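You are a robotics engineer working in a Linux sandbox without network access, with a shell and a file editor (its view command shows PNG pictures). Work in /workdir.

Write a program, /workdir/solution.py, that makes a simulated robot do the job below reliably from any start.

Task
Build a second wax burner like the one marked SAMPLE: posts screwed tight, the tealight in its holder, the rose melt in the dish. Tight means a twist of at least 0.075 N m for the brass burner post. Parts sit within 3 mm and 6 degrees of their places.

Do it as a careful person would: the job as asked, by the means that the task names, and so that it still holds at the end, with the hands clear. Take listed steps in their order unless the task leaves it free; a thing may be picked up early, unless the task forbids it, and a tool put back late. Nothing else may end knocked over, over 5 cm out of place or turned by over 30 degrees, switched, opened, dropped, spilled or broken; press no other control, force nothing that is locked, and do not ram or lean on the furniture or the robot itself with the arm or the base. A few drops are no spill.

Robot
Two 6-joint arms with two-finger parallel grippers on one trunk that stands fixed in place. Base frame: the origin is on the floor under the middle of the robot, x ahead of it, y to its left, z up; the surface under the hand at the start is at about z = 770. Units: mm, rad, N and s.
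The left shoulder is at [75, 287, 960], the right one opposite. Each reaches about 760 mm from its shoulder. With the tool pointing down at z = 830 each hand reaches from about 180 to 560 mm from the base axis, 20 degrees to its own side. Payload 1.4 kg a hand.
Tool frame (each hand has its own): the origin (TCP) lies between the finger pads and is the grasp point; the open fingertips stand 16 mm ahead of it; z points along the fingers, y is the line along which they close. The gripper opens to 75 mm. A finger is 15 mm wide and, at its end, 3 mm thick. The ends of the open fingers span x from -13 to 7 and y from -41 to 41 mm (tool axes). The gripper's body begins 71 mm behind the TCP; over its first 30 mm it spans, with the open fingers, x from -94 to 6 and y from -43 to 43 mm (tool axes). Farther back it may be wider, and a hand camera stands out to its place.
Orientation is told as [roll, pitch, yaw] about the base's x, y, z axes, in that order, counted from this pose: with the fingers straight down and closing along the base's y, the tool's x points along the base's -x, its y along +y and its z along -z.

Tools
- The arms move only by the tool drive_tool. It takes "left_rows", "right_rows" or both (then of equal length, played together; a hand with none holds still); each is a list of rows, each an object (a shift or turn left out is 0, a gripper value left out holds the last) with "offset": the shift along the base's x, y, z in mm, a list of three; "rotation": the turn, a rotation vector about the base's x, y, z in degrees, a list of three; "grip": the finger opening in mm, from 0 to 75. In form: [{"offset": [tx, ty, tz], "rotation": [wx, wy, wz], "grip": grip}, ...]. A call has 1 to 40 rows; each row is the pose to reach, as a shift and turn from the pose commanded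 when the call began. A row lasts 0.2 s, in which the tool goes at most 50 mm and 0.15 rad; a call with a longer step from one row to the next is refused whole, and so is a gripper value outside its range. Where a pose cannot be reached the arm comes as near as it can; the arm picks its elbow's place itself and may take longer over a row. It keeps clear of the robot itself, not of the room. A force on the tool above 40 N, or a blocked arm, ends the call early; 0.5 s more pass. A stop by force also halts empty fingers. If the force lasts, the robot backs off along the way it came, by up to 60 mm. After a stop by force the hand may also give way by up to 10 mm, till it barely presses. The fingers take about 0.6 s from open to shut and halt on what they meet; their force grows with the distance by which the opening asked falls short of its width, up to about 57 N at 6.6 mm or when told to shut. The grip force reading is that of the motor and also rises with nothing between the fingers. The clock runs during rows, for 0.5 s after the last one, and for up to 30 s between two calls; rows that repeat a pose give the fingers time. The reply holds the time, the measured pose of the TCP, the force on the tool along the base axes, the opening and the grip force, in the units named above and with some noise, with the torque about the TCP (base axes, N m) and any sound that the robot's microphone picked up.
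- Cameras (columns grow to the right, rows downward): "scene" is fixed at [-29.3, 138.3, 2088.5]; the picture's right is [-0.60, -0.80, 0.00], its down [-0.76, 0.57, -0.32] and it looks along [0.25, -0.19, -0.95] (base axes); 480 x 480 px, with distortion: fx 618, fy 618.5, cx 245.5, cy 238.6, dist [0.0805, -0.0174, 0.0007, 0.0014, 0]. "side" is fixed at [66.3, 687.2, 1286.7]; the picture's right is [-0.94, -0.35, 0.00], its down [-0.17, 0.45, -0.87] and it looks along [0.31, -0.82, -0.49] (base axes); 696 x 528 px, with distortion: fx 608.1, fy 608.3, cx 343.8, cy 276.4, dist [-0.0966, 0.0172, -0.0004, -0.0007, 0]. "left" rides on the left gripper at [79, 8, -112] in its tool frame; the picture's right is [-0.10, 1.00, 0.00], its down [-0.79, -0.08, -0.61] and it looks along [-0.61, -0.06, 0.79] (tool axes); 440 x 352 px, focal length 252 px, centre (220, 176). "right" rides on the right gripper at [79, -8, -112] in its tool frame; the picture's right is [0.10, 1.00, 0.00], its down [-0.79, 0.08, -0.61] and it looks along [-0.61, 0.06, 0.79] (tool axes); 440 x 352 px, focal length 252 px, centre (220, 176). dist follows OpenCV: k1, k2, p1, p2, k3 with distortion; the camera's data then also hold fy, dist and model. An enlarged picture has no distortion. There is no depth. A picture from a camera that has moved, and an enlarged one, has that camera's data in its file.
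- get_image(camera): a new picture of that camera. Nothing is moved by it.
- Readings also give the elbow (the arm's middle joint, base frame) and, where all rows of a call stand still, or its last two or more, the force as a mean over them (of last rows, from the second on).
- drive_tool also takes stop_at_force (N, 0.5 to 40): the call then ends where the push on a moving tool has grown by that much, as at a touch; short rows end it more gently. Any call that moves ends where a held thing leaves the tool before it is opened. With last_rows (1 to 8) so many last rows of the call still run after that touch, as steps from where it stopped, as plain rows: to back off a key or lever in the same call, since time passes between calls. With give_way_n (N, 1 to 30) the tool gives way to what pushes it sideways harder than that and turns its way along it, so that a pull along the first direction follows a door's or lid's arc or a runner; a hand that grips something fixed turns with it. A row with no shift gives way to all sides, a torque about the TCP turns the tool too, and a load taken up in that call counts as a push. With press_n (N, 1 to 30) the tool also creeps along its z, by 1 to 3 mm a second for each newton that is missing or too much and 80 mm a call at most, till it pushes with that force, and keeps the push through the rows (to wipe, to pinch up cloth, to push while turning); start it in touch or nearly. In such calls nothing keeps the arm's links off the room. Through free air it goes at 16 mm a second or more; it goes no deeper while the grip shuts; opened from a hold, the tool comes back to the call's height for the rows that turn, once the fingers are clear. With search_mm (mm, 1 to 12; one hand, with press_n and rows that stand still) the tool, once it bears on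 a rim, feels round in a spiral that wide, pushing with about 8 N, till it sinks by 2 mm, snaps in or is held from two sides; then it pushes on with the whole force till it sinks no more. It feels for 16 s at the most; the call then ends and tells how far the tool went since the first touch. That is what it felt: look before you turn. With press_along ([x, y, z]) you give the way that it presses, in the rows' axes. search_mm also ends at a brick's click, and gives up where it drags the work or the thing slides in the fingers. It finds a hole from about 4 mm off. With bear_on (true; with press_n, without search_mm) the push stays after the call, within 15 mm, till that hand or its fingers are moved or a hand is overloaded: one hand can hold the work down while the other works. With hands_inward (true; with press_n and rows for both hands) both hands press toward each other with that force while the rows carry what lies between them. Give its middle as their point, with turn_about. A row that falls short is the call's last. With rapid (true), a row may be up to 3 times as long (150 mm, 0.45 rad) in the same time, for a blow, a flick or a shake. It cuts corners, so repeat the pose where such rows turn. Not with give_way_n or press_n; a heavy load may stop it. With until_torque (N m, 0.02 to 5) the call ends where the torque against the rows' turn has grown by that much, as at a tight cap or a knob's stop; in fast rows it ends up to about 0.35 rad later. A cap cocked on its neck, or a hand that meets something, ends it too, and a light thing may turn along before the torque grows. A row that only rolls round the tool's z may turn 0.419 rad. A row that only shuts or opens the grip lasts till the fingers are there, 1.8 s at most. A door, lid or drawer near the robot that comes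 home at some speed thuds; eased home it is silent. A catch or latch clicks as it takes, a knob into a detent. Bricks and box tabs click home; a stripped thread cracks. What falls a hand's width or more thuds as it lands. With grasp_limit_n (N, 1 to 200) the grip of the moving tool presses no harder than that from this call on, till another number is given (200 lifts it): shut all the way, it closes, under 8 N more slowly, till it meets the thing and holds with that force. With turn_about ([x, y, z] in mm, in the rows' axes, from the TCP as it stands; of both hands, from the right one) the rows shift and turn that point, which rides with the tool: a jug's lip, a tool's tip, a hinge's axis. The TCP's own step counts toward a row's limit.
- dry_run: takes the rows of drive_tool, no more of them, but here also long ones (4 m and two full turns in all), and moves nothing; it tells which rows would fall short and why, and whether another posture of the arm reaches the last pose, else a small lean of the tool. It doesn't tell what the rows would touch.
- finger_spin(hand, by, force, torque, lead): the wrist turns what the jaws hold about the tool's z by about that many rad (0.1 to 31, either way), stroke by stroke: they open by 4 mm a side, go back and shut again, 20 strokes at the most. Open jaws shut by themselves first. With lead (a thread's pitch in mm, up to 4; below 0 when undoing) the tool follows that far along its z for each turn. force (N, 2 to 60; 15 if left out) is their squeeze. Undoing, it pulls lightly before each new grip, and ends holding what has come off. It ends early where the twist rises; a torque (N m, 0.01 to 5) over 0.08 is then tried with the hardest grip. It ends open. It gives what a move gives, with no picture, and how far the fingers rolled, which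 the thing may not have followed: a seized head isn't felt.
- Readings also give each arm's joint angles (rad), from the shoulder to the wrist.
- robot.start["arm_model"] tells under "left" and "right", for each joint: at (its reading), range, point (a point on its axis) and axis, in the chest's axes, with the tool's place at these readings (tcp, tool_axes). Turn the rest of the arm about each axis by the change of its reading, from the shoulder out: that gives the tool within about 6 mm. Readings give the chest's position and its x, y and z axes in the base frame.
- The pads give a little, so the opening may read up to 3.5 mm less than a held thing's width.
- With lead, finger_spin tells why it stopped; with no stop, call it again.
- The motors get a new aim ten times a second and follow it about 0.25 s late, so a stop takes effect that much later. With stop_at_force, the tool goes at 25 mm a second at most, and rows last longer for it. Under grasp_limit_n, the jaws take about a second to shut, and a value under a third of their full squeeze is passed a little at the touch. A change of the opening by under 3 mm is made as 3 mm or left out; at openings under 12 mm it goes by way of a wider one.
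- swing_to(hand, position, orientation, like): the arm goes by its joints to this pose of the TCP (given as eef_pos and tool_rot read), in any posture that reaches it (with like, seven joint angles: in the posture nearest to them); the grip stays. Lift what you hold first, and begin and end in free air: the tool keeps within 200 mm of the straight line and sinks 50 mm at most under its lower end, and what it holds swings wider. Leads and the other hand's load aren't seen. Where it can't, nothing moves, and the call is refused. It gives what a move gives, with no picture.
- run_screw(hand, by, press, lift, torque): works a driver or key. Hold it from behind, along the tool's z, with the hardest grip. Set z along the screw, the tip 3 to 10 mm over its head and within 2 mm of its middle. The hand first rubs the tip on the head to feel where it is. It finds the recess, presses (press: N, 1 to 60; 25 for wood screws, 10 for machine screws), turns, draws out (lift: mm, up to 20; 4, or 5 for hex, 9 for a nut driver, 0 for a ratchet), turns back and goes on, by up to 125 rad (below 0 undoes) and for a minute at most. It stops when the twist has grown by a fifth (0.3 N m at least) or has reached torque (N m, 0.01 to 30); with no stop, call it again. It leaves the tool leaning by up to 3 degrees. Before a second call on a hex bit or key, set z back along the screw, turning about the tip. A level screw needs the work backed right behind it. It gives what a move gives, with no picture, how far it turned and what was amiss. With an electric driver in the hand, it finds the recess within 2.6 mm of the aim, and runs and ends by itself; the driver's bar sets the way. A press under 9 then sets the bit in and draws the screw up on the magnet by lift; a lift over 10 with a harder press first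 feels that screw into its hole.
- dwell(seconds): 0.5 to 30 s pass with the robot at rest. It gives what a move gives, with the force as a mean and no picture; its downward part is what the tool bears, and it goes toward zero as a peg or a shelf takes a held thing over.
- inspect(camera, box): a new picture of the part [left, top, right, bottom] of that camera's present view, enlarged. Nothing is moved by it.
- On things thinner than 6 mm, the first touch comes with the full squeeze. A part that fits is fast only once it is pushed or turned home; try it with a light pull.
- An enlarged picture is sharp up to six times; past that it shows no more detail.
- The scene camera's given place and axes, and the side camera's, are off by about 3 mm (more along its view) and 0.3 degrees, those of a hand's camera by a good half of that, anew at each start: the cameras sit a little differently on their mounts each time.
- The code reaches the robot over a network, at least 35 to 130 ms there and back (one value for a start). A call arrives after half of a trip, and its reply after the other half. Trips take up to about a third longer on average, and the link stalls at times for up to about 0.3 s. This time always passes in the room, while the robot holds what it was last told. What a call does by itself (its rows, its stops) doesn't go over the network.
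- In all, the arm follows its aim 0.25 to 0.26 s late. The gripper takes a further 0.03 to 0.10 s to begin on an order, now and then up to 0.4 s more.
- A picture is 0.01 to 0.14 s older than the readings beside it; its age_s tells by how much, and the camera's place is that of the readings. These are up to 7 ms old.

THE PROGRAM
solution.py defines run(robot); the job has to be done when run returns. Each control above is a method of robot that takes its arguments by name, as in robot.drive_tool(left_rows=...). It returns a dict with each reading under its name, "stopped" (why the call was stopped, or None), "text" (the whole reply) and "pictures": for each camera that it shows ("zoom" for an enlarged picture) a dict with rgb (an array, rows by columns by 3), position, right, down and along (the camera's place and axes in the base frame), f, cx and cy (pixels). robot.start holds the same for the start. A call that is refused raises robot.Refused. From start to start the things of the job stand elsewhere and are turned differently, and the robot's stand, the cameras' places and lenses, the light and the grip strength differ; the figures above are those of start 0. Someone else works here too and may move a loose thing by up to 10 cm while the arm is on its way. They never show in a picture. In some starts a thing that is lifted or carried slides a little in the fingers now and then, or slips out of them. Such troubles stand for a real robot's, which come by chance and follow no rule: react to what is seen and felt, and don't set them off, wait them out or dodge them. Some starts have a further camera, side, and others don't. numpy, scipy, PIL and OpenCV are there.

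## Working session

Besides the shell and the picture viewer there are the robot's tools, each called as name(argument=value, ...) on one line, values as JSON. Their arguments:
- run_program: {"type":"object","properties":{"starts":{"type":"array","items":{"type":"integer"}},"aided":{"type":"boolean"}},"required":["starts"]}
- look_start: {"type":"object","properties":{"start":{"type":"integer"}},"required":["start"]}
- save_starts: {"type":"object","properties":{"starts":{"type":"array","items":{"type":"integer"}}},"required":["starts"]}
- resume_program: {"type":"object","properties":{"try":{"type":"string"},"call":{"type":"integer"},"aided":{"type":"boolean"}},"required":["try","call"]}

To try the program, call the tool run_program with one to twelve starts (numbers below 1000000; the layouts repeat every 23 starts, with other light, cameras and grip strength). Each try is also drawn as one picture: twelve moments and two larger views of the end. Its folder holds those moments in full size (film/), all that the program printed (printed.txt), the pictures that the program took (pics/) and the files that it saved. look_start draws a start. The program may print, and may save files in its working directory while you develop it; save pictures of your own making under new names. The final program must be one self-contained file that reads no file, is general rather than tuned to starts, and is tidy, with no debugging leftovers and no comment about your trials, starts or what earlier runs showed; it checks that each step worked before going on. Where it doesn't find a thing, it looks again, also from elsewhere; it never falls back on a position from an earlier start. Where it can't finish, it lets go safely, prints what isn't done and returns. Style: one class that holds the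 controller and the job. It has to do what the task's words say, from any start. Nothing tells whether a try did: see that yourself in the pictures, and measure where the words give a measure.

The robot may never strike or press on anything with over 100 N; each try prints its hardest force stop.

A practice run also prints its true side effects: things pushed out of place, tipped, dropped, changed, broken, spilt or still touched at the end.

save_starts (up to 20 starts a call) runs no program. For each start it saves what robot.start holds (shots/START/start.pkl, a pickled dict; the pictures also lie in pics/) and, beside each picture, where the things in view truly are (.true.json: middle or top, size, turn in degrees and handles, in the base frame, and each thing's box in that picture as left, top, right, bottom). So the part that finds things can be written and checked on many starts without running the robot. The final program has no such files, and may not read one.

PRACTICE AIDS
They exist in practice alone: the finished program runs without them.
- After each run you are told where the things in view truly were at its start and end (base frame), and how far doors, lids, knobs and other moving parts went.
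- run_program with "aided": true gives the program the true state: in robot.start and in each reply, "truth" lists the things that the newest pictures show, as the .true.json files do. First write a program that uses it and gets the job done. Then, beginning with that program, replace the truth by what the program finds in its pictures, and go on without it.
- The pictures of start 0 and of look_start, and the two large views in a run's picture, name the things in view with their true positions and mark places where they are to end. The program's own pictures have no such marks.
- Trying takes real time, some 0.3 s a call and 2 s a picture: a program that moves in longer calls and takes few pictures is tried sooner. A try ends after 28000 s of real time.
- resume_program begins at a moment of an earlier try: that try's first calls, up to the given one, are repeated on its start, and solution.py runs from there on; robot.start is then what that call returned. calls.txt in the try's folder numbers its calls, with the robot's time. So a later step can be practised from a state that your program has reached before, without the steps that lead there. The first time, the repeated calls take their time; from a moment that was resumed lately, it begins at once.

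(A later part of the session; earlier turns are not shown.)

View /workdir/dev/m_scene.png

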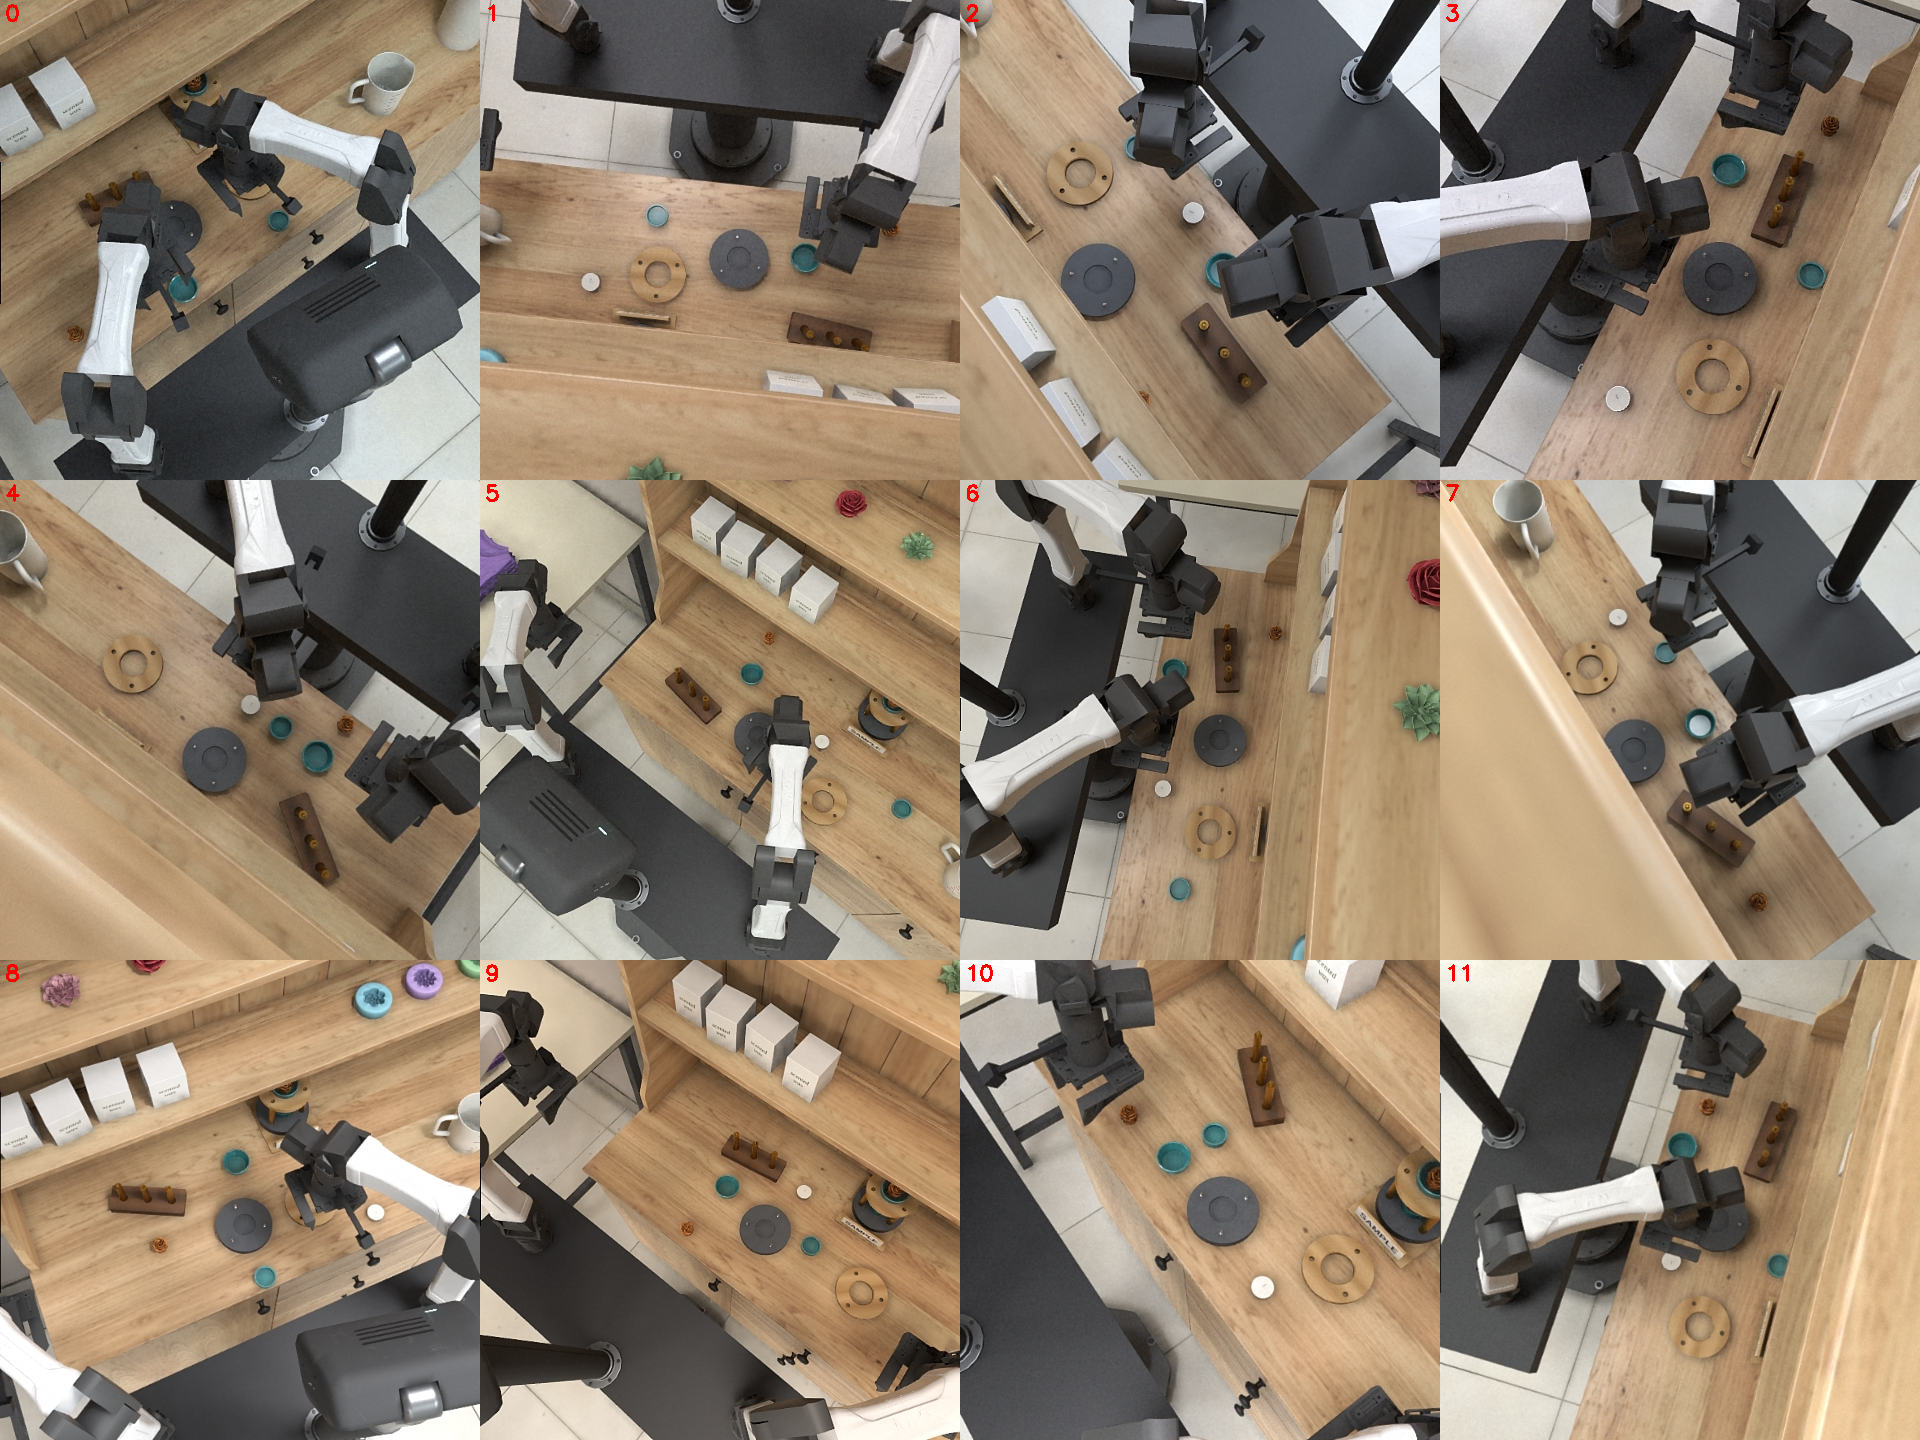

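View /workdir/dev/m_side.png

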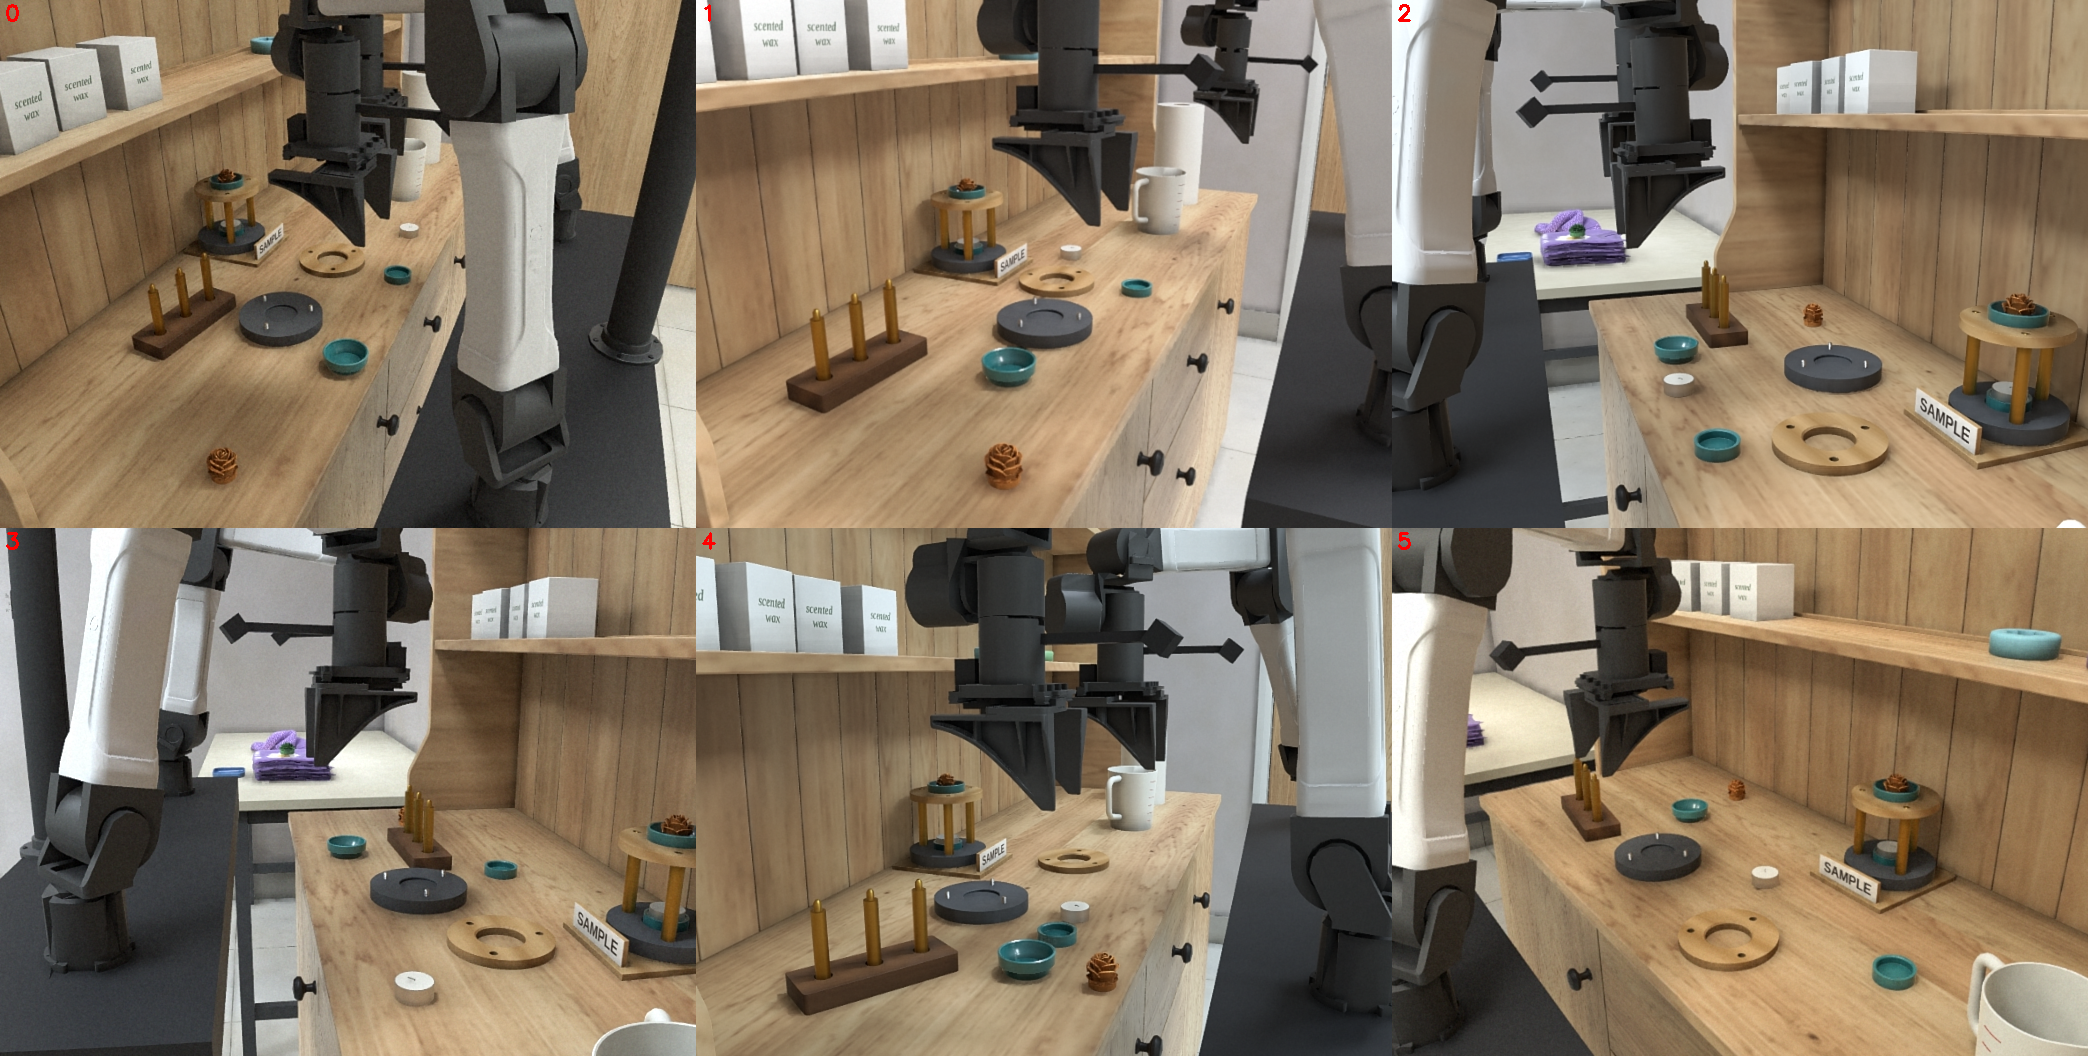

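```bash
cd /workdir; cat > dev/lay2.py <<'E'
import json,glob,pickle,numpy as np
names=set()
for s in range(23):
    th={}
    for f in glob.glob(f'shots/{s}/pics/*.true.json'):
        for t in json.load(open(f))['things']:
            names.add(t['name'])
            if 'size' not in t: continue
            th[(t['name'],tuple(t['centre']))]=t
    print(s,[ (int(t['centre'][0]),int(t['centre'][1])) for k,t in sorted(th.items(),key=lambda a:a[0][1][1]) if 'candle box' in t['name']], [t['centre'] for t in th.values() if 'base' in t['name']])
print(names)
E
python3 dev/lay2.py
cat > solution.py <<'E'
import numpy as np, cv2, pickle
def run(robot):
    print([a for a in dir(robot) if not a.startswith('_')])
    s=robot.start
    print(s.get('truth'))
    for i,(cam,box) in enumerate([('side',[560,280,696,470]),('side',[380,330,500,400]),('side',[280,250,370,350]),('side',[370,400,500,480]),('side',[250,325,350,400]),('side',[395,295,445,335]),('side',[280,415,360,475])]):
        r=robot.inspect(camera=cam,box=box)
        p=r['pictures']['zoom']
        print(r['text'], {k:(v.shape if k=='rgb' else v) for k,v in p.items()}, list(r))
E
```

```text
0 [(618, 40), (628, 140), (618, 230)] [[434.0, -13.0, 784.0]]
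1 [(668, 140), (678, 240), (668, 330), (678, 420)] [[470.0, 59.0, 784.0]]
2 [(618, 40), (628, 140), (618, 230), (628, 320)] [[528.0, -26.0, 784.0]]
3 [(618, 90), (628, 190), (618, 280), (628, 370)] [[405.0, 9.0, 784.0]]
4 [(618, 90), (628, 190), (618, 280), (628, 370)] [[497.0, 5.0, 784.0]]
5 [(668, 40)] [[448.0, 0.0, 784.0]]
6 [(618, 90), (628, 190), (618, 280), (628, 370)] [[446.0, 18.0, 784.0]]
7 [(618, 140), (628, 240), (618, 330), (628, 420)] [[480.0, 51.0, 784.0]]
8 [(618, 40), (618, 230), (628, 320)] [[412.0, -28.0, 784.0]]
9 [(628, 270)] [[421.0, -89.0, 784.0]]
10 [(668, 40), (678, 140), (668, 230), (678, 320)] [[421.0, -38.0, 784.0]]
11 [(618, 40), (628, 140), (618, 230)] [[416.0, -45.0, 784.0]]
12 [(618, 90), (628, 190), (618, 280), (628, 370)] [[406.0, 24.0, 784.0]]
13 [] [[547.0, 29.0, 784.0]]
14 [(618, -60), (628, 40), (628, 220)] [[587.0, -173.0, 784.0]]
15 [(618, -10), (628, 90), (628, 270)] [[546.0, -92.0, 784.0]]
16 [(618, 40), (628, 140), (618, 230)] [[339.0, -46.0, 784.0]]
17 [] [[568.0, 46.0, 784.0]]
18 [(618, 40), (628, 140), (618, 230)] [[425.0, -53.0, 784.0]]
19 [(618, 90), (618, 280), (628, 370)] [[461.0, 45.0, 784.0]]
20 [(618, 90), (628, 190), (618, 280), (628, 370)] [[489.0, 27.0, 784.0]]
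21 [(668, -10)] [[504.0, -67.0, 784.0]]
22 [(618, 90), (628, 370)] [[409.0, 25.0, 784.0]]
{'sample wax burner', 'wax rose melt', 'six-petal silicone mould', 'tealight holder', 'brass burner post', 'slate burner base', 'measuring jug', 'small candle box', 'melting dish', 'four-petal silicone mould', 'nine-petal silicone mould', 'post block', 'top hutch drawer', 'wooden burner ring', 'tealight'}
```

run_program(starts=[2], aided=true)

```text
start 2: the program ran to its end; ended at 0 s after 7 calls; force stops 0; side effects: none; picture: runs/003_start2/film.png
truly, at the start (base frame, mm): slate burner base middle [528.0, -26.0, 784.0], turned -141.0 degrees; tealight holder middle [325.0, -178.0, 777.0], turned 79.0 degrees; tealight middle [323.0, -16.0, 778.0], turned -71.0 degrees; wooden burner ring middle [438.0, -205.0, 776.0], turned -80.0 degrees; melting dish middle [346.0, 99.0, 782.0], turned -103.0 degrees; wax rose melt middle [594.0, 184.0, 787.0], turned 70.0 degrees; brass burner post middle [436.0, 263.0, 824.0], turned -92.0 degrees; brass burner post middle [434.0, 208.0, 824.0], turned -92.0 degrees; brass burner post middle [433.0, 154.0, 824.0], turned -92.0 degrees; post block middle [434.0, 208.0, 781.0], turned -92.0 degrees; small candle box middle [618.0, 230.0, 1147.0], turned -85.0 degrees; small candle box middle [628.0, 140.0, 1147.0], turned -95.0 degrees; small candle box middle [618.0, 40.0, 1147.0], turned -92.0 degrees; small candle box middle [628.0, 320.0, 1147.0], turned -90.0 degrees; sample wax burner middle [632.0, -230.0, 846.0], turned -90.0 degrees
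truly, at the end (base frame, mm): slate burner base middle [528.0, -26.0, 784.0], turned -141.0 degrees; tealight holder middle [325.0, -178.0, 777.0], turned 79.0 degrees; tealight middle [323.0, -16.0, 778.0], turned -71.0 degrees; wooden burner ring middle [438.0, -205.0, 776.0], turned -80.0 degrees; melting dish middle [346.0, 99.0, 782.0], turned -103.0 degrees; wax rose melt middle [594.0, 184.0, 787.0], turned 70.0 degrees; brass burner post middle [436.0, 263.0, 824.0], turned -92.0 degrees; brass burner post middle [434.0, 208.0, 824.0], turned -92.0 degrees; brass burner post middle [433.0, 154.0, 824.0], turned -92.0 degrees; post block middle [434.0, 208.0, 781.0], turned -92.0 degrees; small candle box middle [618.0, 230.0, 1147.0], turned -85.0 degrees; small candle box middle [628.0, 140.0, 1147.0], turned -95.0 degrees; small candle box middle [618.0, 40.0, 1147.0], turned -92.0 degrees; small candle box middle [628.0, 320.0, 1147.0], turned -90.0 degrees; sample wax burner middle [632.0, -230.0, 846.0], turned -90.0 degrees
-9.9, 'age_s': 0.06, 'rgb': (524, 696, 3)} ['stopped', 'text', '2.66 times; it has an f, cx and cy of its own', 'truth', 'pictures']
5.73 times; it has an f, cx and cy of its own {'position': array([ 155.6, -775.7, 1101.8]), 'right': array([ 0.9518, -0.3067,  0.    ]), 'down': array([-0.071 , -0.2202, -0.9729]), 'along': array([ 0.2984,  0.926 , -0.2314]), 'f': 3830.5, 'cx': -207.5, 'cy': -248.9, 'age_s': 0.11, 'rgb': (524, 696, 3)} ['stopped', 'text', '5.73 times; it has an f, cx and cy of its own', 'truth', 'pictures']
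5.23 times; it has an f, cx and cy of its own {'position': array([ 155.6, -775.7, 1101.8]), 'right': array([ 0.9518, -0.3067,  0.    ]), 'down': array([-0.071 , -0.2202, -0.9729]), 'along': array([ 0.2984,  0.926 , -0.2314]), 'f': 3496.6, 'cx': 446.5, 'cy': 138.0, 'age_s': 0.093, 'rgb': (524, 696, 3)} ['stopped', 'text', '5.23 times; it has an f, cx and cy of its own', 'truth', 'pictures']
5.26 times; it has an f, cx and cy of its own {'position': array([ 155.6, -775.7, 1101.8]), 'right': array([ 0.9518, -0.3067,  0.    ]), 'down': array([-0.071 , -0.2202, -0.9729]), 'along': array([ 0.2984,  0.926 , -0.2314]), 'f': 3518.5, 'cx': -138.6, 'cy': -608.1, 'age_s': 0.076, 'rgb': (524, 696, 3)} ['stopped', 'text', '5.26 times; it has an f, cx and cy of its own', 'truth', 'pictures']
6.92 times; it has an f, cx and cy of its own {'position': array([ 155.6, -775.7, 1101.8]), 'right': array([ 0.9518, -0.3067,  0.    ]), 'down': array([-0.071 , -0.2202, -0.9729]), 'along': array([ 0.2984,  0.926 , -0.2314]), 'f': 4626.7, 'cx': 652.2, 'cy': -336.1, 'age_s': 0.07, 'rgb': (524, 696, 3)} ['stopped', 'text', '6.92 times; it has an f, cx and cy of its own', 'truth', 'pictures']
13.03 times; it has an f, cx and cy of its own {'position': array([ 155.6, -775.7, 1101.8]), 'right': array([ 0.9518, -0.3067,  0.    ]), 'down': array([-0.071 , -0.2202, -0.9729]), 'along': array([ 0.2984,  0.926 , -0.2314]), 'f': 8714.6, 'cx': -647.5, 'cy': -242.9, 'age_s': 0.063, 'rgb': (524, 696, 3)} ['stopped', 'text', '13.03 times; it has an f, cx and cy of its own', 'truth', 'pictures']
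8.54 times; it has an f, cx and cy of its own {'position': array([ 155.6, -775.7, 1101.8]), 'right': array([ 0.9518, -0.3067,  0.    ]), 'down': array([-0.071 , -0.2202, -0.9729]), 'along': array([ 0.2984,  0.926 , -0.2314]), 'f': 5713.4, 'cx': 552.7, 'cy': -1189.1, 'age_s': 0.113, 'rgb': (524, 696, 3)} ['stopped', 'text', '8.54 times; it has an f, cx and cy of its own', 'truth', 'pictures']
```

```bash
cd /workdir; ls -R runs/003_start2 | head -60; head -c 1500 runs/003_start2/printed.txt; cat runs/003_start2/calls.txt; cat > dev/tile.py <<'E'
import sys,cv2,numpy as np
def tile(files,cols,out,scale=1.0,labels=None):
    ims=[cv2.imread(f) if isinstance(f,str) else f for f in files]
    if scale!=1: ims=[cv2.resize(i,None,fx=scale,fy=scale,interpolation=cv2.INTER_AREA if scale<1 else cv2.INTER_CUBIC) for i in ims]
    h=max(i.shape[0] for i in ims); w=max(i.shape[1] for i in ims)
    rows=(len(ims)+cols-1)//cols
    M=np.zeros((rows*h,cols*w,3),np.uint8)
    for i,im in enumerate(ims):
        im=im.copy()
        lab=labels[i] if labels else (files[i].split('/')[-1][:-4] if isinstance(files[i],str) else str(i))
        cv2.putText(im,lab,(3,12),0,0.42,(0,0,255),1)
        M[i//cols*h:i//cols*h+im.shape[0],i%cols*w:i%cols*w+im.shape[1]]=im
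    cv2.imwrite(out,M)
if __name__=='__main__':
    tile(sys.argv[4:],int(sys.argv[2]),sys.argv[1],float(sys.argv[3]))
E
python3 dev/tile.py dev/t.png 3 0.85 runs/003_start2/pics/*zoom*.png
```

```text
runs/003_start2:
calls.txt
film
film.png
pics
printed.txt
solution.py

runs/003_start2/film:
00_0s.png
01_0s.png
02_0s.png
03_0s.png
04_0s.png
05_0s.png
06_0s.png
07_0s.png
08_0s.png
09_0s.png
10_0s.png
11_0s.png

runs/003_start2/pics:
000_left.json
000_left.png
000_right.json
000_right.png
000_scene.json
000_scene.png
000_side.json
000_side.png
001_zoom.json
001_zoom.png
002_zoom.json
002_zoom.png
003_zoom.json
003_zoom.png
004_zoom.json
004_zoom.png
005_zoom.json
005_zoom.png
006_zoom.json
006_zoom.png
007_zoom.json
007_zoom.png
['Refused', 'start']
[{'name': 'slate burner base', 'centre': [528.0, -26.0, 784.0], 'size': [128.0, 128.0, 29.0], 'yaw': -141.0, 'tilt': 0, 'foot_top_z': [770.0, 799.0]}, {'name': 'tealight holder', 'centre': [325.0, -178.0, 777.0], 'size': [48.0, 48.0, 14.0], 'yaw': 79.0, 'tilt': 0, 'foot_top_z': [770.0, 784.0]}, {'name': 'tealight', 'centre': [323.0, -16.0, 778.0], 'size': [38.0, 38.0, 17.0], 'yaw': -71.0, 'tilt': 0, 'foot_top_z': [770.0, 787.0]}, {'name': 'wooden burner ring', 'centre': [438.0, -205.0, 776.0], 'size': [120.0, 120.0, 11.0], 'yaw': -80.0, 'tilt': 0, 'foot_top_z': [770.0, 781.0]}, {'name': 'melting dish', 'centre': [346.0, 99.0, 782.0], 'size': [63.0, 61.0, 24.0], 'yaw': -103.0, 'tilt': 0, 'foot_top_z': [770.0, 794.0]}, {'name': 'wax rose melt', 'centre': [594.0, 184.0, 787.0], 'size': [33.0, 32.0, 34.0], 'yaw': 70.0, 'tilt': 0, 'foot_top_z': [770.0, 804.0]}, {'name': 'brass burner post', 'centre': [436.0, 263.0, 824.0], 'size': [16.0, 16.0, 96.0], 'yaw': -92.0, 'tilt': 0, 'foot_top_z': [776.0, 872.0]}, {'name': 'brass burner post',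 'centre': [434.0, 208.0, 824.0], 'size': [16.0, 16.0, 96.0], 'yaw': -92.0, 'tilt': 0, 'foot_top_z': [776.0, 872.0]}, {'name': 'brass burner post', 'centre': [433.0, 154.0, 824.0], 'size': [16.0, 16.0, 96.0], 'yaw': -92.0, 'tilt': 0, 'foot_top_z': [776.0, 872.0]}, {'name': 'post block', 'centre': [434.0, 208.0, 781.0], 'size': [170.0, 60.0, 22.0], 'yaw': -92.0, 'tilt': 0, 'foot_top_z': [770.0, 792.0]}, {'name': 'small candle box',1 0.1 s inspect
2 0.1 s inspect
3 0.2 s inspect
4 0.2 s inspect
5 0.3 s inspect
6 0.3 s inspect
7 0.4 s inspect
```

View /workdir/dev/t.png

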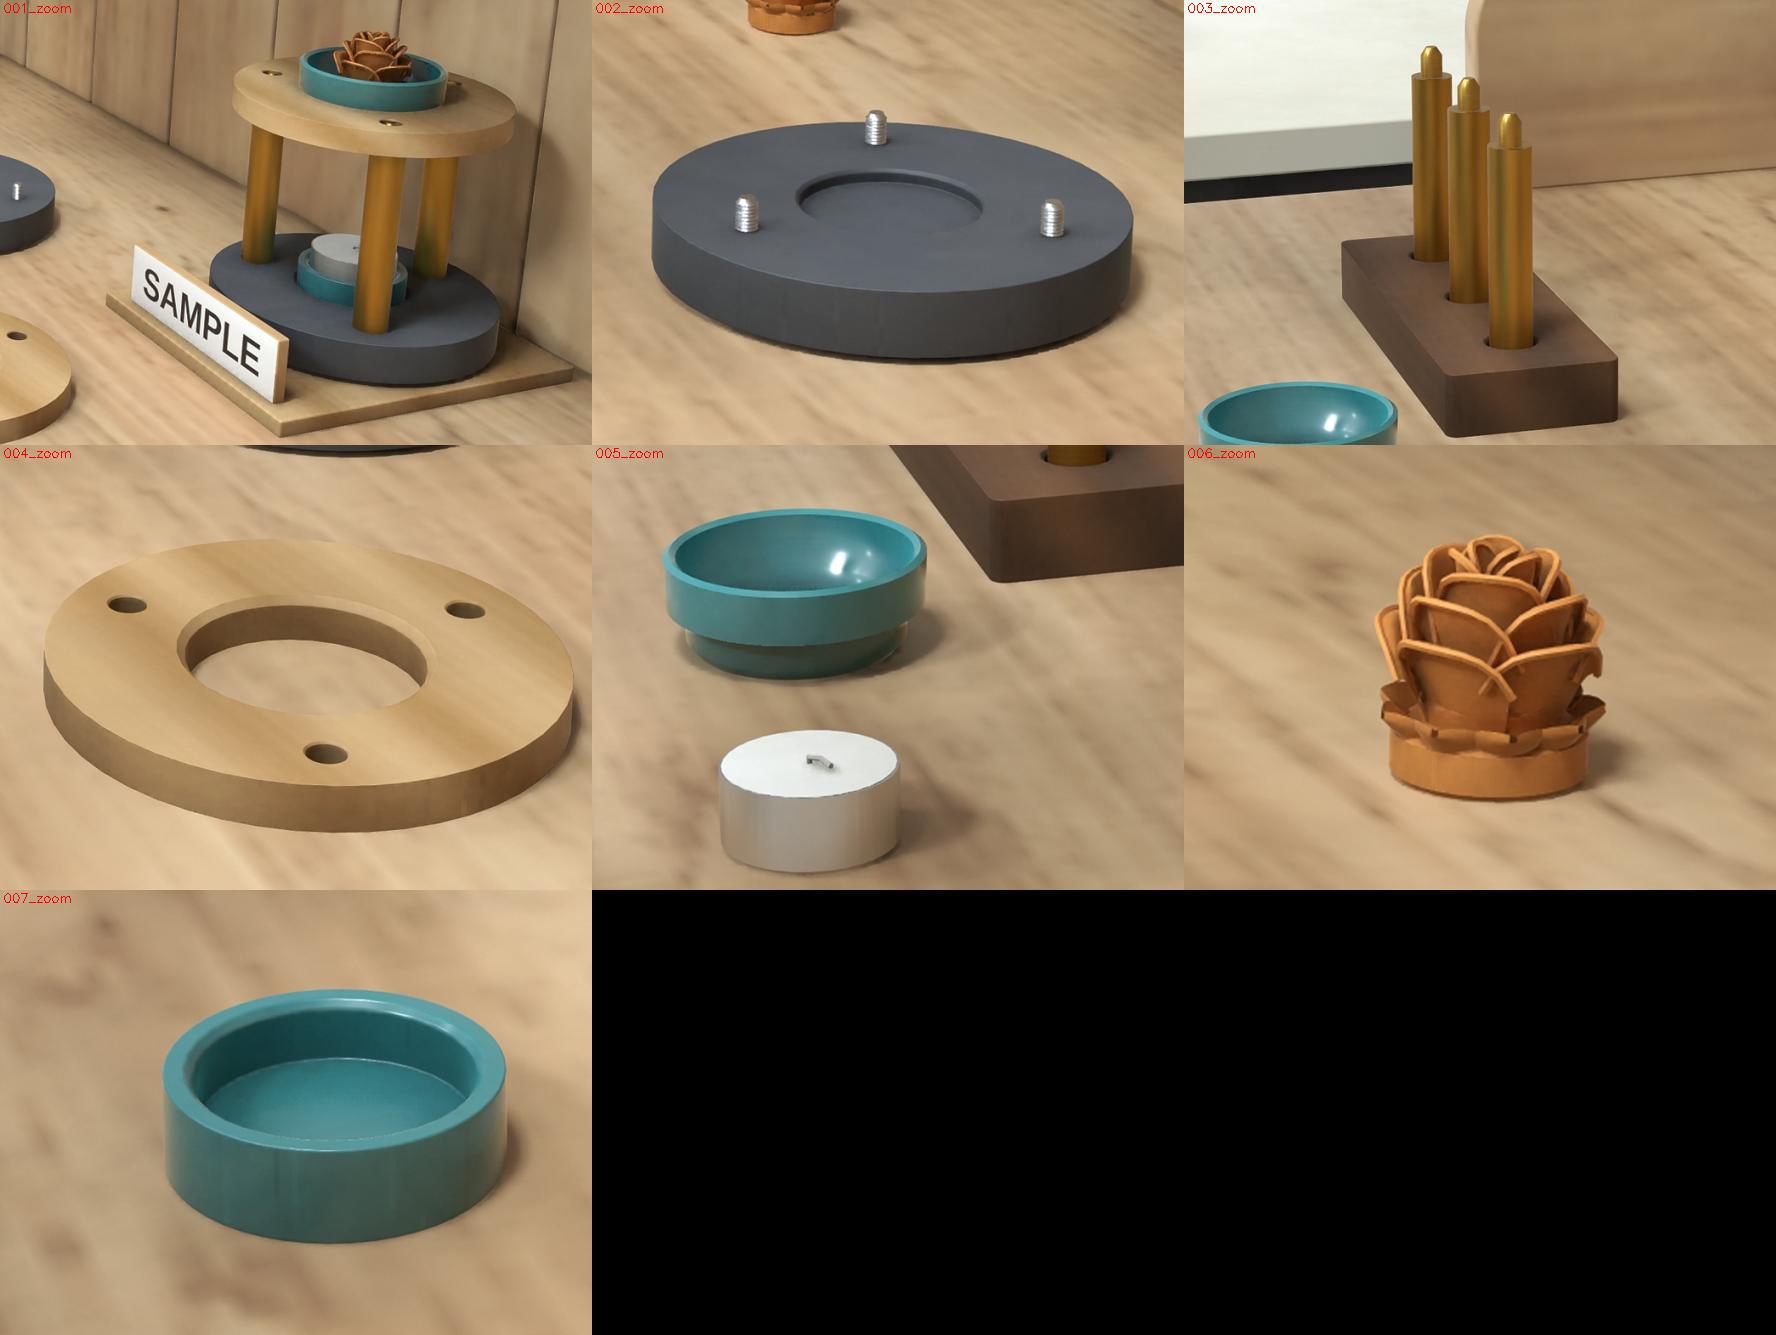

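```bash
cd /workdir; cat > solution.py <<'E'
import numpy as np, cv2, pickle, os, sys
from scipy.spatial.transform import Rotation as Ro
R0=np.diag([-1.,1,-1])
def run(robot):
    print(os.getcwd(), os.path.exists('/workdir/dev/tile.py'), sys.version)
    s=robot.start
    log=[]
    def drive(h,rows,**k):
        r=robot.drive_tool(**{h+'_rows':rows},**k)
        print(h,rows[-1],len(rows),r['clock'],r['stopped'],r[h+'_eef_pos'],r[h+'_tool_rot'],r[h+'_force'],list(r['pictures']))
        return r
    r=drive('right',[{'offset':[0,-40*i,0]} for i in range(1,8)])
    print(r['text']); print(list(r))
    r=drive('left',[{'offset':[20*i,-25*i,-20*i]} for i in range(1,6)])
    r=drive('left',[{'offset':[0,0,0]}]*3)
    r=robot.dwell(seconds=1); print(r['text'])
    for d in ([1,0,0],[0,1,0],[0,0,1]):
        d=np.array(d)
        for k in [1,1,1,1,2,2,4,-1,-1,-1,-1,-2,-2,-4]:
            r=drive('left',[{'offset':(d*k).tolist()}])
    r=robot.get_image(camera='left'); print(r['text'],list(r))
    r=robot.dry_run(left_rows=[{'offset':[400,0,-100]}]); print(r['text'],list(r))
    r=robot.inspect(camera='left',box=[110,88,330,264]); print(r['text'],{k:(v.shape if k=='rgb' else v) for k,v in r['pictures']['zoom'].items()})
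    r=robot.inspect(camera='left',box=[110,88,330,164]); print(r['text'],{k:(v.shape if k=='rgb' else v) for k,v in r['pictures']['zoom'].items()})
    for g in (50,30,16,0):
        r=drive('left',[{'grip':g}]); print(r['left_opening'],r['left_finger_force'])
        r=robot.get_image(camera='left')
    r=robot.get_image(camera='side')
E
```

```text
(no output)
```

run_program(starts=[0], aided=true)

```text
start 0: the program ran to its end; ended at 43 s after 59 calls; force stops 0; side effects: none; picture: runs/004_start0/film.png
truly, at the start (base frame, mm): slate burner base middle [434.0, -13.0, 784.0], turned -1.0 degrees; tealight holder middle [306.0, -214.0, 777.0], turned 171.0 degrees; tealight middle [335.0, -394.0, 778.0], turned 141.0 degrees; wooden burner ring middle [435.0, -230.0, 776.0], turned -97.0 degrees; melting dish middle [305.0, 49.0, 782.0], turned -73.0 degrees; wax rose melt middle [361.0, 286.0, 787.0], turned -61.0 degrees; brass burner post middle [574.0, 99.0, 824.0], turned -99.0 degrees; brass burner post middle [565.0, 45.0, 824.0], turned -99.0 degrees; brass burner post middle [557.0, -9.0, 824.0], turned -99.0 degrees; small candle box middle [618.0, 40.0, 1147.0], turned -92.0 degrees; post block middle [565.0, 45.0, 781.0], turned -99.0 degrees; small candle box middle [628.0, 140.0, 1147.0], turned -95.0 degrees; sample wax burner middle [632.0, -230.0, 846.0], turned -90.0 degrees; small candle box middle [618.0, 230.0, 1147.0], turned -85.0 degrees; six-petal silicone mould middle [628.0, -400.0, 1119.0], turned 90.0 degrees
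truly, at the end (base frame, mm): slate burner base middle [434.0, -13.0, 784.0], turned -1.0 degrees; tealight holder middle [306.0, -214.0, 777.0], turned 171.0 degrees; tealight middle [335.0, -394.0, 778.0], turned 141.0 degrees; wooden burner ring middle [435.0, -230.0, 776.0], turned -97.0 degrees; melting dish middle [305.0, 49.0, 782.0], turned -73.0 degrees; wax rose melt middle [361.0, 286.0, 787.0], turned -61.0 degrees; brass burner post middle [574.0, 99.0, 824.0], turned -99.0 degrees; brass burner post middle [565.0, 45.0, 824.0], turned -99.0 degrees; brass burner post middle [557.0, -9.0, 824.0], turned -99.0 degrees; post block middle [565.0, 45.0, 781.0], turned -99.0 degrees; measuring jug middle [414.0, -583.0, 830.0], turned 70.0 degrees; six-petal silicone mould middle [628.0, -400.0, 1119.0], turned 90.0 degrees; nine-petal silicone mould middle [628.0, -510.0, 1119.0], turned 120.0 degrees; small candle box middle [618.0, 40.0, 1147.0], turned -92.0 degrees; sample wax burner middle [632.0, -230.0, 846.0], turned -90.0 degrees; small candle box middle [628.0, 140.0, 1147.0], turned -95.0 degrees
truly, parts that move: top hutch drawer slides from 0 (shut) to 368 (open) mm: 0 at the start, 0 to 0 on the way, 0 at the end
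02] [7.6, -6.2, 2.1] []
left {'offset': [0, 0, 1]} 1 30.9 None [358.0, -31.3, 922.5] [0.0, -0.005, -0.002] [-1.0, 0.7, -2.5] []
left {'offset': [0, 0, 2]} 1 31.7 None [357.4, -32.0, 924.2] [-0.002, -0.005, -0.003] [-1.2, 2.3, -1.0] []
left {'offset': [0, 0, 2]} 1 32.5 None [357.7, -31.5, 925.1] [-0.002, -0.005, -0.003] [0.9, -0.3, 0.9] []
left {'offset': [0, 0, 4]} 1 33.2 None [357.1, -31.6, 929.3] [-0.002, -0.005, -0.003] [-1.0, 1.7, -1.2] []
left {'offset': [0, 0, -1]} 1 34.0 None [357.1, -31.6, 929.2] [-0.002, -0.005, -0.003] [-1.6, 1.9, -0.3] []
left {'offset': [0, 0, -1]} 1 34.8 None [357.0, -32.0, 928.9] [-0.002, -0.005, -0.003] [-6.3, 7.2, -2.1] []
left {'offset': [0, 0, -1]} 1 35.5 None [357.8, -31.7, 927.9] [-0.002, -0.005, -0.002] [0.5, -1.3, 0.8] []
left {'offset': [0, 0, -1]} 1 36.3 None [357.8, -31.7, 927.9] [-0.002, -0.005, -0.002] [0.6, -0.5, 0.9] []
left {'offset': [0, 0, -2]} 1 37.1 None [356.0, -31.3, 922.3] [0.005, 0.002, -0.003] [-5.0, 6.2, -2.3] []
left {'offset': [0, 0, -2]} 1 37.9 None [357.2, -31.3, 920.0] [0.003, 0.0, -0.001] [1.3, -1.0, -0.5] []
left {'offset': [0, 0, -4]} 1 38.6 None [357.7, -32.1, 917.4] [0.002, -0.001, -0.003] [2.7, -1.5, 0.3] []
taken ['stopped', 'text', 'taken', 'truth', 'pictures']
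left hand would fall short: row 1 (row 1: joint 4 at its end (1 is at the shoulder); short by 389.0 mm and 0.0 rad; no clear posture reaches the last pose from here) ['stopped', 'text', 'left hand would fall short', 'truth', 'pictures']
2.00 times; it has an f, cx and cy of its own {'position': array([ 279.5,  -25.3, 1028.8]), 'right': array([0.1019, 0.9948, 0.0043]), 'down': array([ 0.7858, -0.0831,  0.6129]), 'along': array([ 0.6101, -0.0591, -0.7901]), 'f': 503.2, 'cx': 220.0, 'cy': 176.0, 'age_s': 0.108, 'rgb': (352, 440, 3)}
2.00 times; it has an f, cx and cy of its own {'position': array([ 279.5,  -25.3, 1028.8]), 'right': array([0.1019, 0.9948, 0.0044]), 'down': array([ 0.7858, -0.0832,  0.6129]), 'along': array([ 0.6101, -0.0591, -0.7901]), 'f': 503.2, 'cx': 220.0, 'cy': 276.0, 'age_s': 0.102, 'rgb': (352, 440, 3)}
left {'grip': 50} 1 39.9 None [357.5, -31.6, 917.8] [0.004, 0.0, -0.002] [-0.5, 1.1, -0.6] []
50.0 0.0
left {'grip': 30} 1 40.9 None [357.2, -31.7, 917.3] [0.0, -0.003, -0.002] [-1.7, 1.2, -0.1] []
30.0 0.1
left {'grip': 16} 1 41.9 None [357.4, -31.6, 917.4] [0.0, -0.003, -0.002] [-0.7, 1.0, -0.9] []
15.9 0.1
left {'grip': 0} 1 43.0 None [357.5, -31.5, 917.4] [0.0, -0.003, -0.002] [-0.4, -0.4, -0.1] []
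0.0 43.9
```

```bash
cd /workdir; cut -c1-260 runs/004_start0/printed.txt | grep -v "^right_\|^chest" | head -75; ls runs/004_start0/pics; python3 dev/tile.py dev/t.png 3 1 runs/004_start0/pics/0[1-9]*png
```

```text
/workdir/runs/004_start0 True 3.13.15 (main, Aug  5 2026, 12:25:43) [GCC 15.3.0]
right {'offset': [0, -280, 0]} 7 2.0 None [301.4, -421.7, 1018.0] [-0.007, 0.006, 0.0] [-2.7, 2.2, -2.8] []
clock: 2.0
left_eef_pos: [257.2, 93.3, 1017.4]
left_tool_rot: [0.002, -0.004, -0.001]
left_force: [-1.1, -0.1, 0.6]
left_wrist_torque: [0.03, 0.01, -0.06]
left_opening: 75.1
left_finger_force: 0.1
left_joint angles: [0.71, 0.183, 0.0, 1.477, 1.482, 1.574, 0.709]
left_elbow: [111.0, 255.9, 1219.8]
right joints allow a turn about the tool's z of: [2.618, -1.745]
['stopped', 'text', 'clock', 'left_eef_pos', 'left_tool_rot', 'left_force', 'left_wrist_torque', 'left_opening', 'left_finger_force', 'left_joint angles', 'left_elbow', 'right_eef_pos', 'right_tool_rot', 'right_force', 'right_wrist_torque', 'right_opening', 'r
left {'offset': [100, -125, -100]} 5 3.5 None [358.4, -29.8, 917.6] [-0.002, -0.006, -0.002] [-6.4, 6.5, -2.1] []
left {'offset': [0, 0, 0]} 3 4.7 None [358.7, -30.6, 918.3] [-0.003, -0.007, -0.002] [-0.8, 1.8, -0.7] []
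clock: 6.3
left_eef_pos: [358.7, -30.6, 918.3]
left_tool_rot: [-0.003, -0.007, -0.002]
left_force: [-1.7, 1.9, 0.0]
left_mean force: [-1.71, 1.96, -0.7]
left_wrist_torque: [-0.02, 0.0, -0.02]
left_opening: 75.1
left_finger_force: 0.1
left_joint angles: [0.768, 0.885, 0.0, 0.801, 1.449, 1.573, 0.766]
left_elbow: [221.1, 144.1, 1127.0]
left {'offset': [1, 0, 0]} 1 7.0 None [359.9, -31.5, 918.5] [-0.003, -0.007, -0.002] [-2.1, 2.3, -0.8] []
left {'offset': [1, 0, 0]} 1 7.8 None [360.4, -31.5, 918.9] [-0.003, -0.007, -0.002] [-3.3, 2.8, -1.6] []
left {'offset': [1, 0, 0]} 1 8.6 None [360.5, -31.1, 918.3] [-0.002, -0.005, -0.002] [-2.2, 3.0, -0.8] []
left {'offset': [1, 0, 0]} 1 9.4 None [361.8, -31.6, 918.8] [-0.003, -0.007, 0.0] [-3.1, 1.7, -0.7] []
left {'offset': [2, 0, 0]} 1 10.1 None [363.0, -32.0, 918.1] [-0.003, -0.007, 0.0] [-3.5, 3.1, -0.6] []
left {'offset': [2, 0, 0]} 1 10.9 None [365.0, -33.2, 918.6] [-0.002, -0.007, 0.0] [-4.2, 3.5, -1.2] []
left {'offset': [4, 0, 0]} 1 11.7 None [368.6, -32.4, 919.3] [-0.002, -0.007, 0.0] [-3.6, 3.0, -1.3] []
left {'offset': [-1, 0, 0]} 1 12.4 None [367.8, -32.7, 918.1] [0.0, -0.003, -0.002] [0.4, -1.2, 0.4] []
left {'offset': [-1, 0, 0]} 1 13.2 None [366.8, -33.6, 918.4] [0.0, -0.005, -0.003] [6.9, -6.5, 2.4] []
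left {'offset': [-1, 0, 0]} 1 14.0 None [365.9, -32.1, 915.7] [0.005, 0.002, -0.002] [1.6, -2.5, 0.4] []
left {'offset': [-1, 0, 0]} 1 14.8 None [365.4, -31.9, 915.2] [0.005, 0.002, -0.002] [2.8, -2.1, 1.6] []
left {'offset': [-2, 0, 0]} 1 15.5 None [363.6, -31.1, 915.0] [0.005, 0.002, -0.002] [5.9, -6.0, 1.7] []
left {'offset': [-2, 0, 0]} 1 16.3 None [361.8, -30.8, 914.3] [0.007, 0.003, -0.002] [3.2, -1.2, 0.8] []
left {'offset': [-4, 0, 0]} 1 17.1 None [357.5, -31.8, 915.6] [0.005, 0.002, -0.004] [3.6, -3.3, 0.3] []
left {'offset': [0, 1, 0]} 1 17.8 None [356.5, -30.4, 915.0] [0.007, 0.004, -0.004] [2.6, -1.8, -1.0] []
left {'offset': [0, 1, 0]} 1 18.6 None [356.4, -29.6, 915.5] [0.005, 0.002, -0.002] [3.5, -3.4, 1.8] []
left {'offset': [0, 1, 0]} 1 19.4 None [356.5, -29.1, 915.0] [0.005, 0.002, -0.002] [2.0, -3.6, 0.5] []
left {'offset': [0, 1, 0]} 1 20.1 None [356.0, -28.1, 914.8] [0.005, 0.002, -0.002] [1.3, -2.1, 0.6] []
left {'offset': [0, 2, 0]} 1 20.9 None [356.2, -27.1, 914.4] [0.005, 0.002, -0.002] [1.4, -1.3, 0.5] []
left {'offset': [0, 2, 0]} 1 21.7 None [355.5, -24.5, 914.9] [0.007, 0.003, -0.002] [-2.1, 2.3, -1.2] []
left {'offset': [0, 4, 0]} 1 22.4 None [356.9, -20.5, 915.8] [0.005, 0.002, 0.0] [1.6, -3.1, 1.1] []
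left {'offset': [0, -1, 0]} 1 23.2 None [356.6, -20.7, 915.6] [0.005, 0.002, 0.0] [0.2, -0.7, -0.4] []
left {'offset': [0, -1, 0]} 1 24.0 None [356.8, -22.2, 917.7] [0.002, -0.001, -0.002] [-0.5, 1.8, -1.1] []
left {'offset': [0, -1, 0]} 1 24.8 None [356.9, -22.3, 917.8] [0.002, -0.003, -0.002] [0.9, -1.0, 0.6] []
left {'offset': [0, -1, 0]} 1 25.5 None [357.5, -23.2, 918.7] [0.0, -0.005, -0.002] [-1.9, 0.9, -0.9] []
left {'offset': [0, -2, 0]} 1 26.3 None [357.8, -24.7, 919.3] [-0.002, -0.007, -0.002] [-1.4, 1.5, -1.0] []
left {'offset': [0, -2, 0]} 1 27.1 None [358.1, -27.1, 918.5] [-0.002, -0.007, -0.002] [-3.0, 3.6, -1.2] []
left {'offset': [0, -4, 0]} 1 27.9 None [357.6, -31.7, 918.9] [-0.004, -0.007, -0.004] [-2.4, 3.0, -0.6] []
left {'offset': [0, 0, 1]} 1 28.6 None [357.5, -31.9, 920.5] [-0.002, -0.007, -0.004] [-5.6, 4.9, -2.2] []
left {'offset': [0, 0, 1]} 1 29.4 None [358.0, -31.8, 920.7] [-0.004, -0.007, -0.004] [-0.8, 0.5, 0.0] []
left {'offset': [0, 0, 1]} 1 30.2 None [358.5, -31.9, 921.3] [-0.004, -0.007, -0.002] [7.6, -6.2, 2.1] []
left {'offset': [0, 0, 1]} 1 30.9 None [358.0, -31.3, 922.5] [0.0, -0.005, -0.002] [-1.0, 0.7, -2.5] []
left {'offset': [0, 0, 2]} 1 31.7 None [357.4, -32.0, 924.2] [-0.002, -0.005, -0.003] [-1.2, 2.3, -1.0] []
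left {'offset': [0, 0, 2]} 1 32.5 None [357.7, -31.5, 925.1] [-0.002, -0.005, -0.003] [0.9, -0.3, 0.9] []
left {'offset': [0, 0, 4]} 1 33.2 None [357.1, -31.6, 929.3] [-0.002, -0.005, -0.003] [-1.0, 1.7, -1.2] []
left {'offset': [0, 0, -1]} 1 34.0 None [357.1, -31.6, 929.2] [-0.002, -0.005, -0.003] [-1.6, 1.9, -0.3] []
left {'offset': [0, 0, -1]} 1 34.8 None [357.0, -32.0, 928.9] [-0.002, -0.005, -0.003] [-6.3, 7.2, -2.1] []
left {'offset': [0, 0, -1]} 1 35.5 None [357.8, -31.7, 927.9] [-0.002, -0.005, -0.002] [0.5, -1.3, 0.8] []
left {'offset': [0, 0, -1]} 1 36.3 None [357.8, -31.7, 927.9] [-0.002, -0.005, -0.002] [0.6, -0.5, 0.9] []
left {'offset': [0, 0, -2]} 1 37.1 None [356.0, -31.3, 922.3] [0.005, 0.002, -0.003] [-5.0, 6.2, -2.3] []
left {'offset': [0, 0, -2]} 1 37.9 None [357.2, -31.3, 920.0] [0.003, 0.0, -0.001] [1.3, -1.0, -0.5] []
left {'offset': [0, 0, -4]} 1 38.6 None [357.7, -32.1, 917.4] [0.002, -0.001, -0.003] [2.7, -1.5, 0.3] []
taken ['stopped', 'text', 'taken', 'truth', 'pictures']
left hand would fall short: row 1 (row 1: joint 4 at its end (1 is at the shoulder); short by 389.0 mm and 0.0 rad; no clear posture reaches the last pose from here) ['stopped', 'text', 'left hand would fall short', 'truth', 'pictures']
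2.00 times; it has an f, cx and cy of its own {'position': array([ 279.5,  -25.3, 1028.8]), 'right': array([0.1019, 0.9948, 0.0043]), 'down': array([ 0.7858, -0.0831,  0.6129]), 'along': array([ 0.6101, -0.0591, -0.7901]), 'f': 503.2, 'cx': 220.0, 'cy': 176.0,
2.00 times; it has an f, cx and cy of its own {'position': array([ 279.5,  -25.3, 1028.8]), 'right': array([0.1019, 0.9948, 0.0044]), 'down': array([ 0.7858, -0.0832,  0.6129]), 'along': array([ 0.6101, -0.0591, -0.7901]), 'f': 503.2, 'cx': 220.0, 'cy': 276.0,
left {'grip': 50} 1 39.9 None [357.5, -31.6, 917.8] [0.004, 0.0, -0.002] [-0.5, 1.1, -0.6] []
50.0 0.0
left {'grip': 30} 1 40.9 None [357.2, -31.7, 917.3] [0.0, -0.003, -0.002] [-1.7, 1.2, -0.1] []
30.0 0.1
000_left.json
000_left.png
000_right.json
000_right.png
000_scene.json
000_scene.png
000_side.json
000_side.png
054_left.json
054_left.png
056_zoom.json
056_zoom.png
057_zoom.json
057_zoom.png
059_left.json
059_left.png
061_left.json
061_left.png
063_left.json
063_left.png
065_left.json
065_left.png
066_side.json
066_side.png
```

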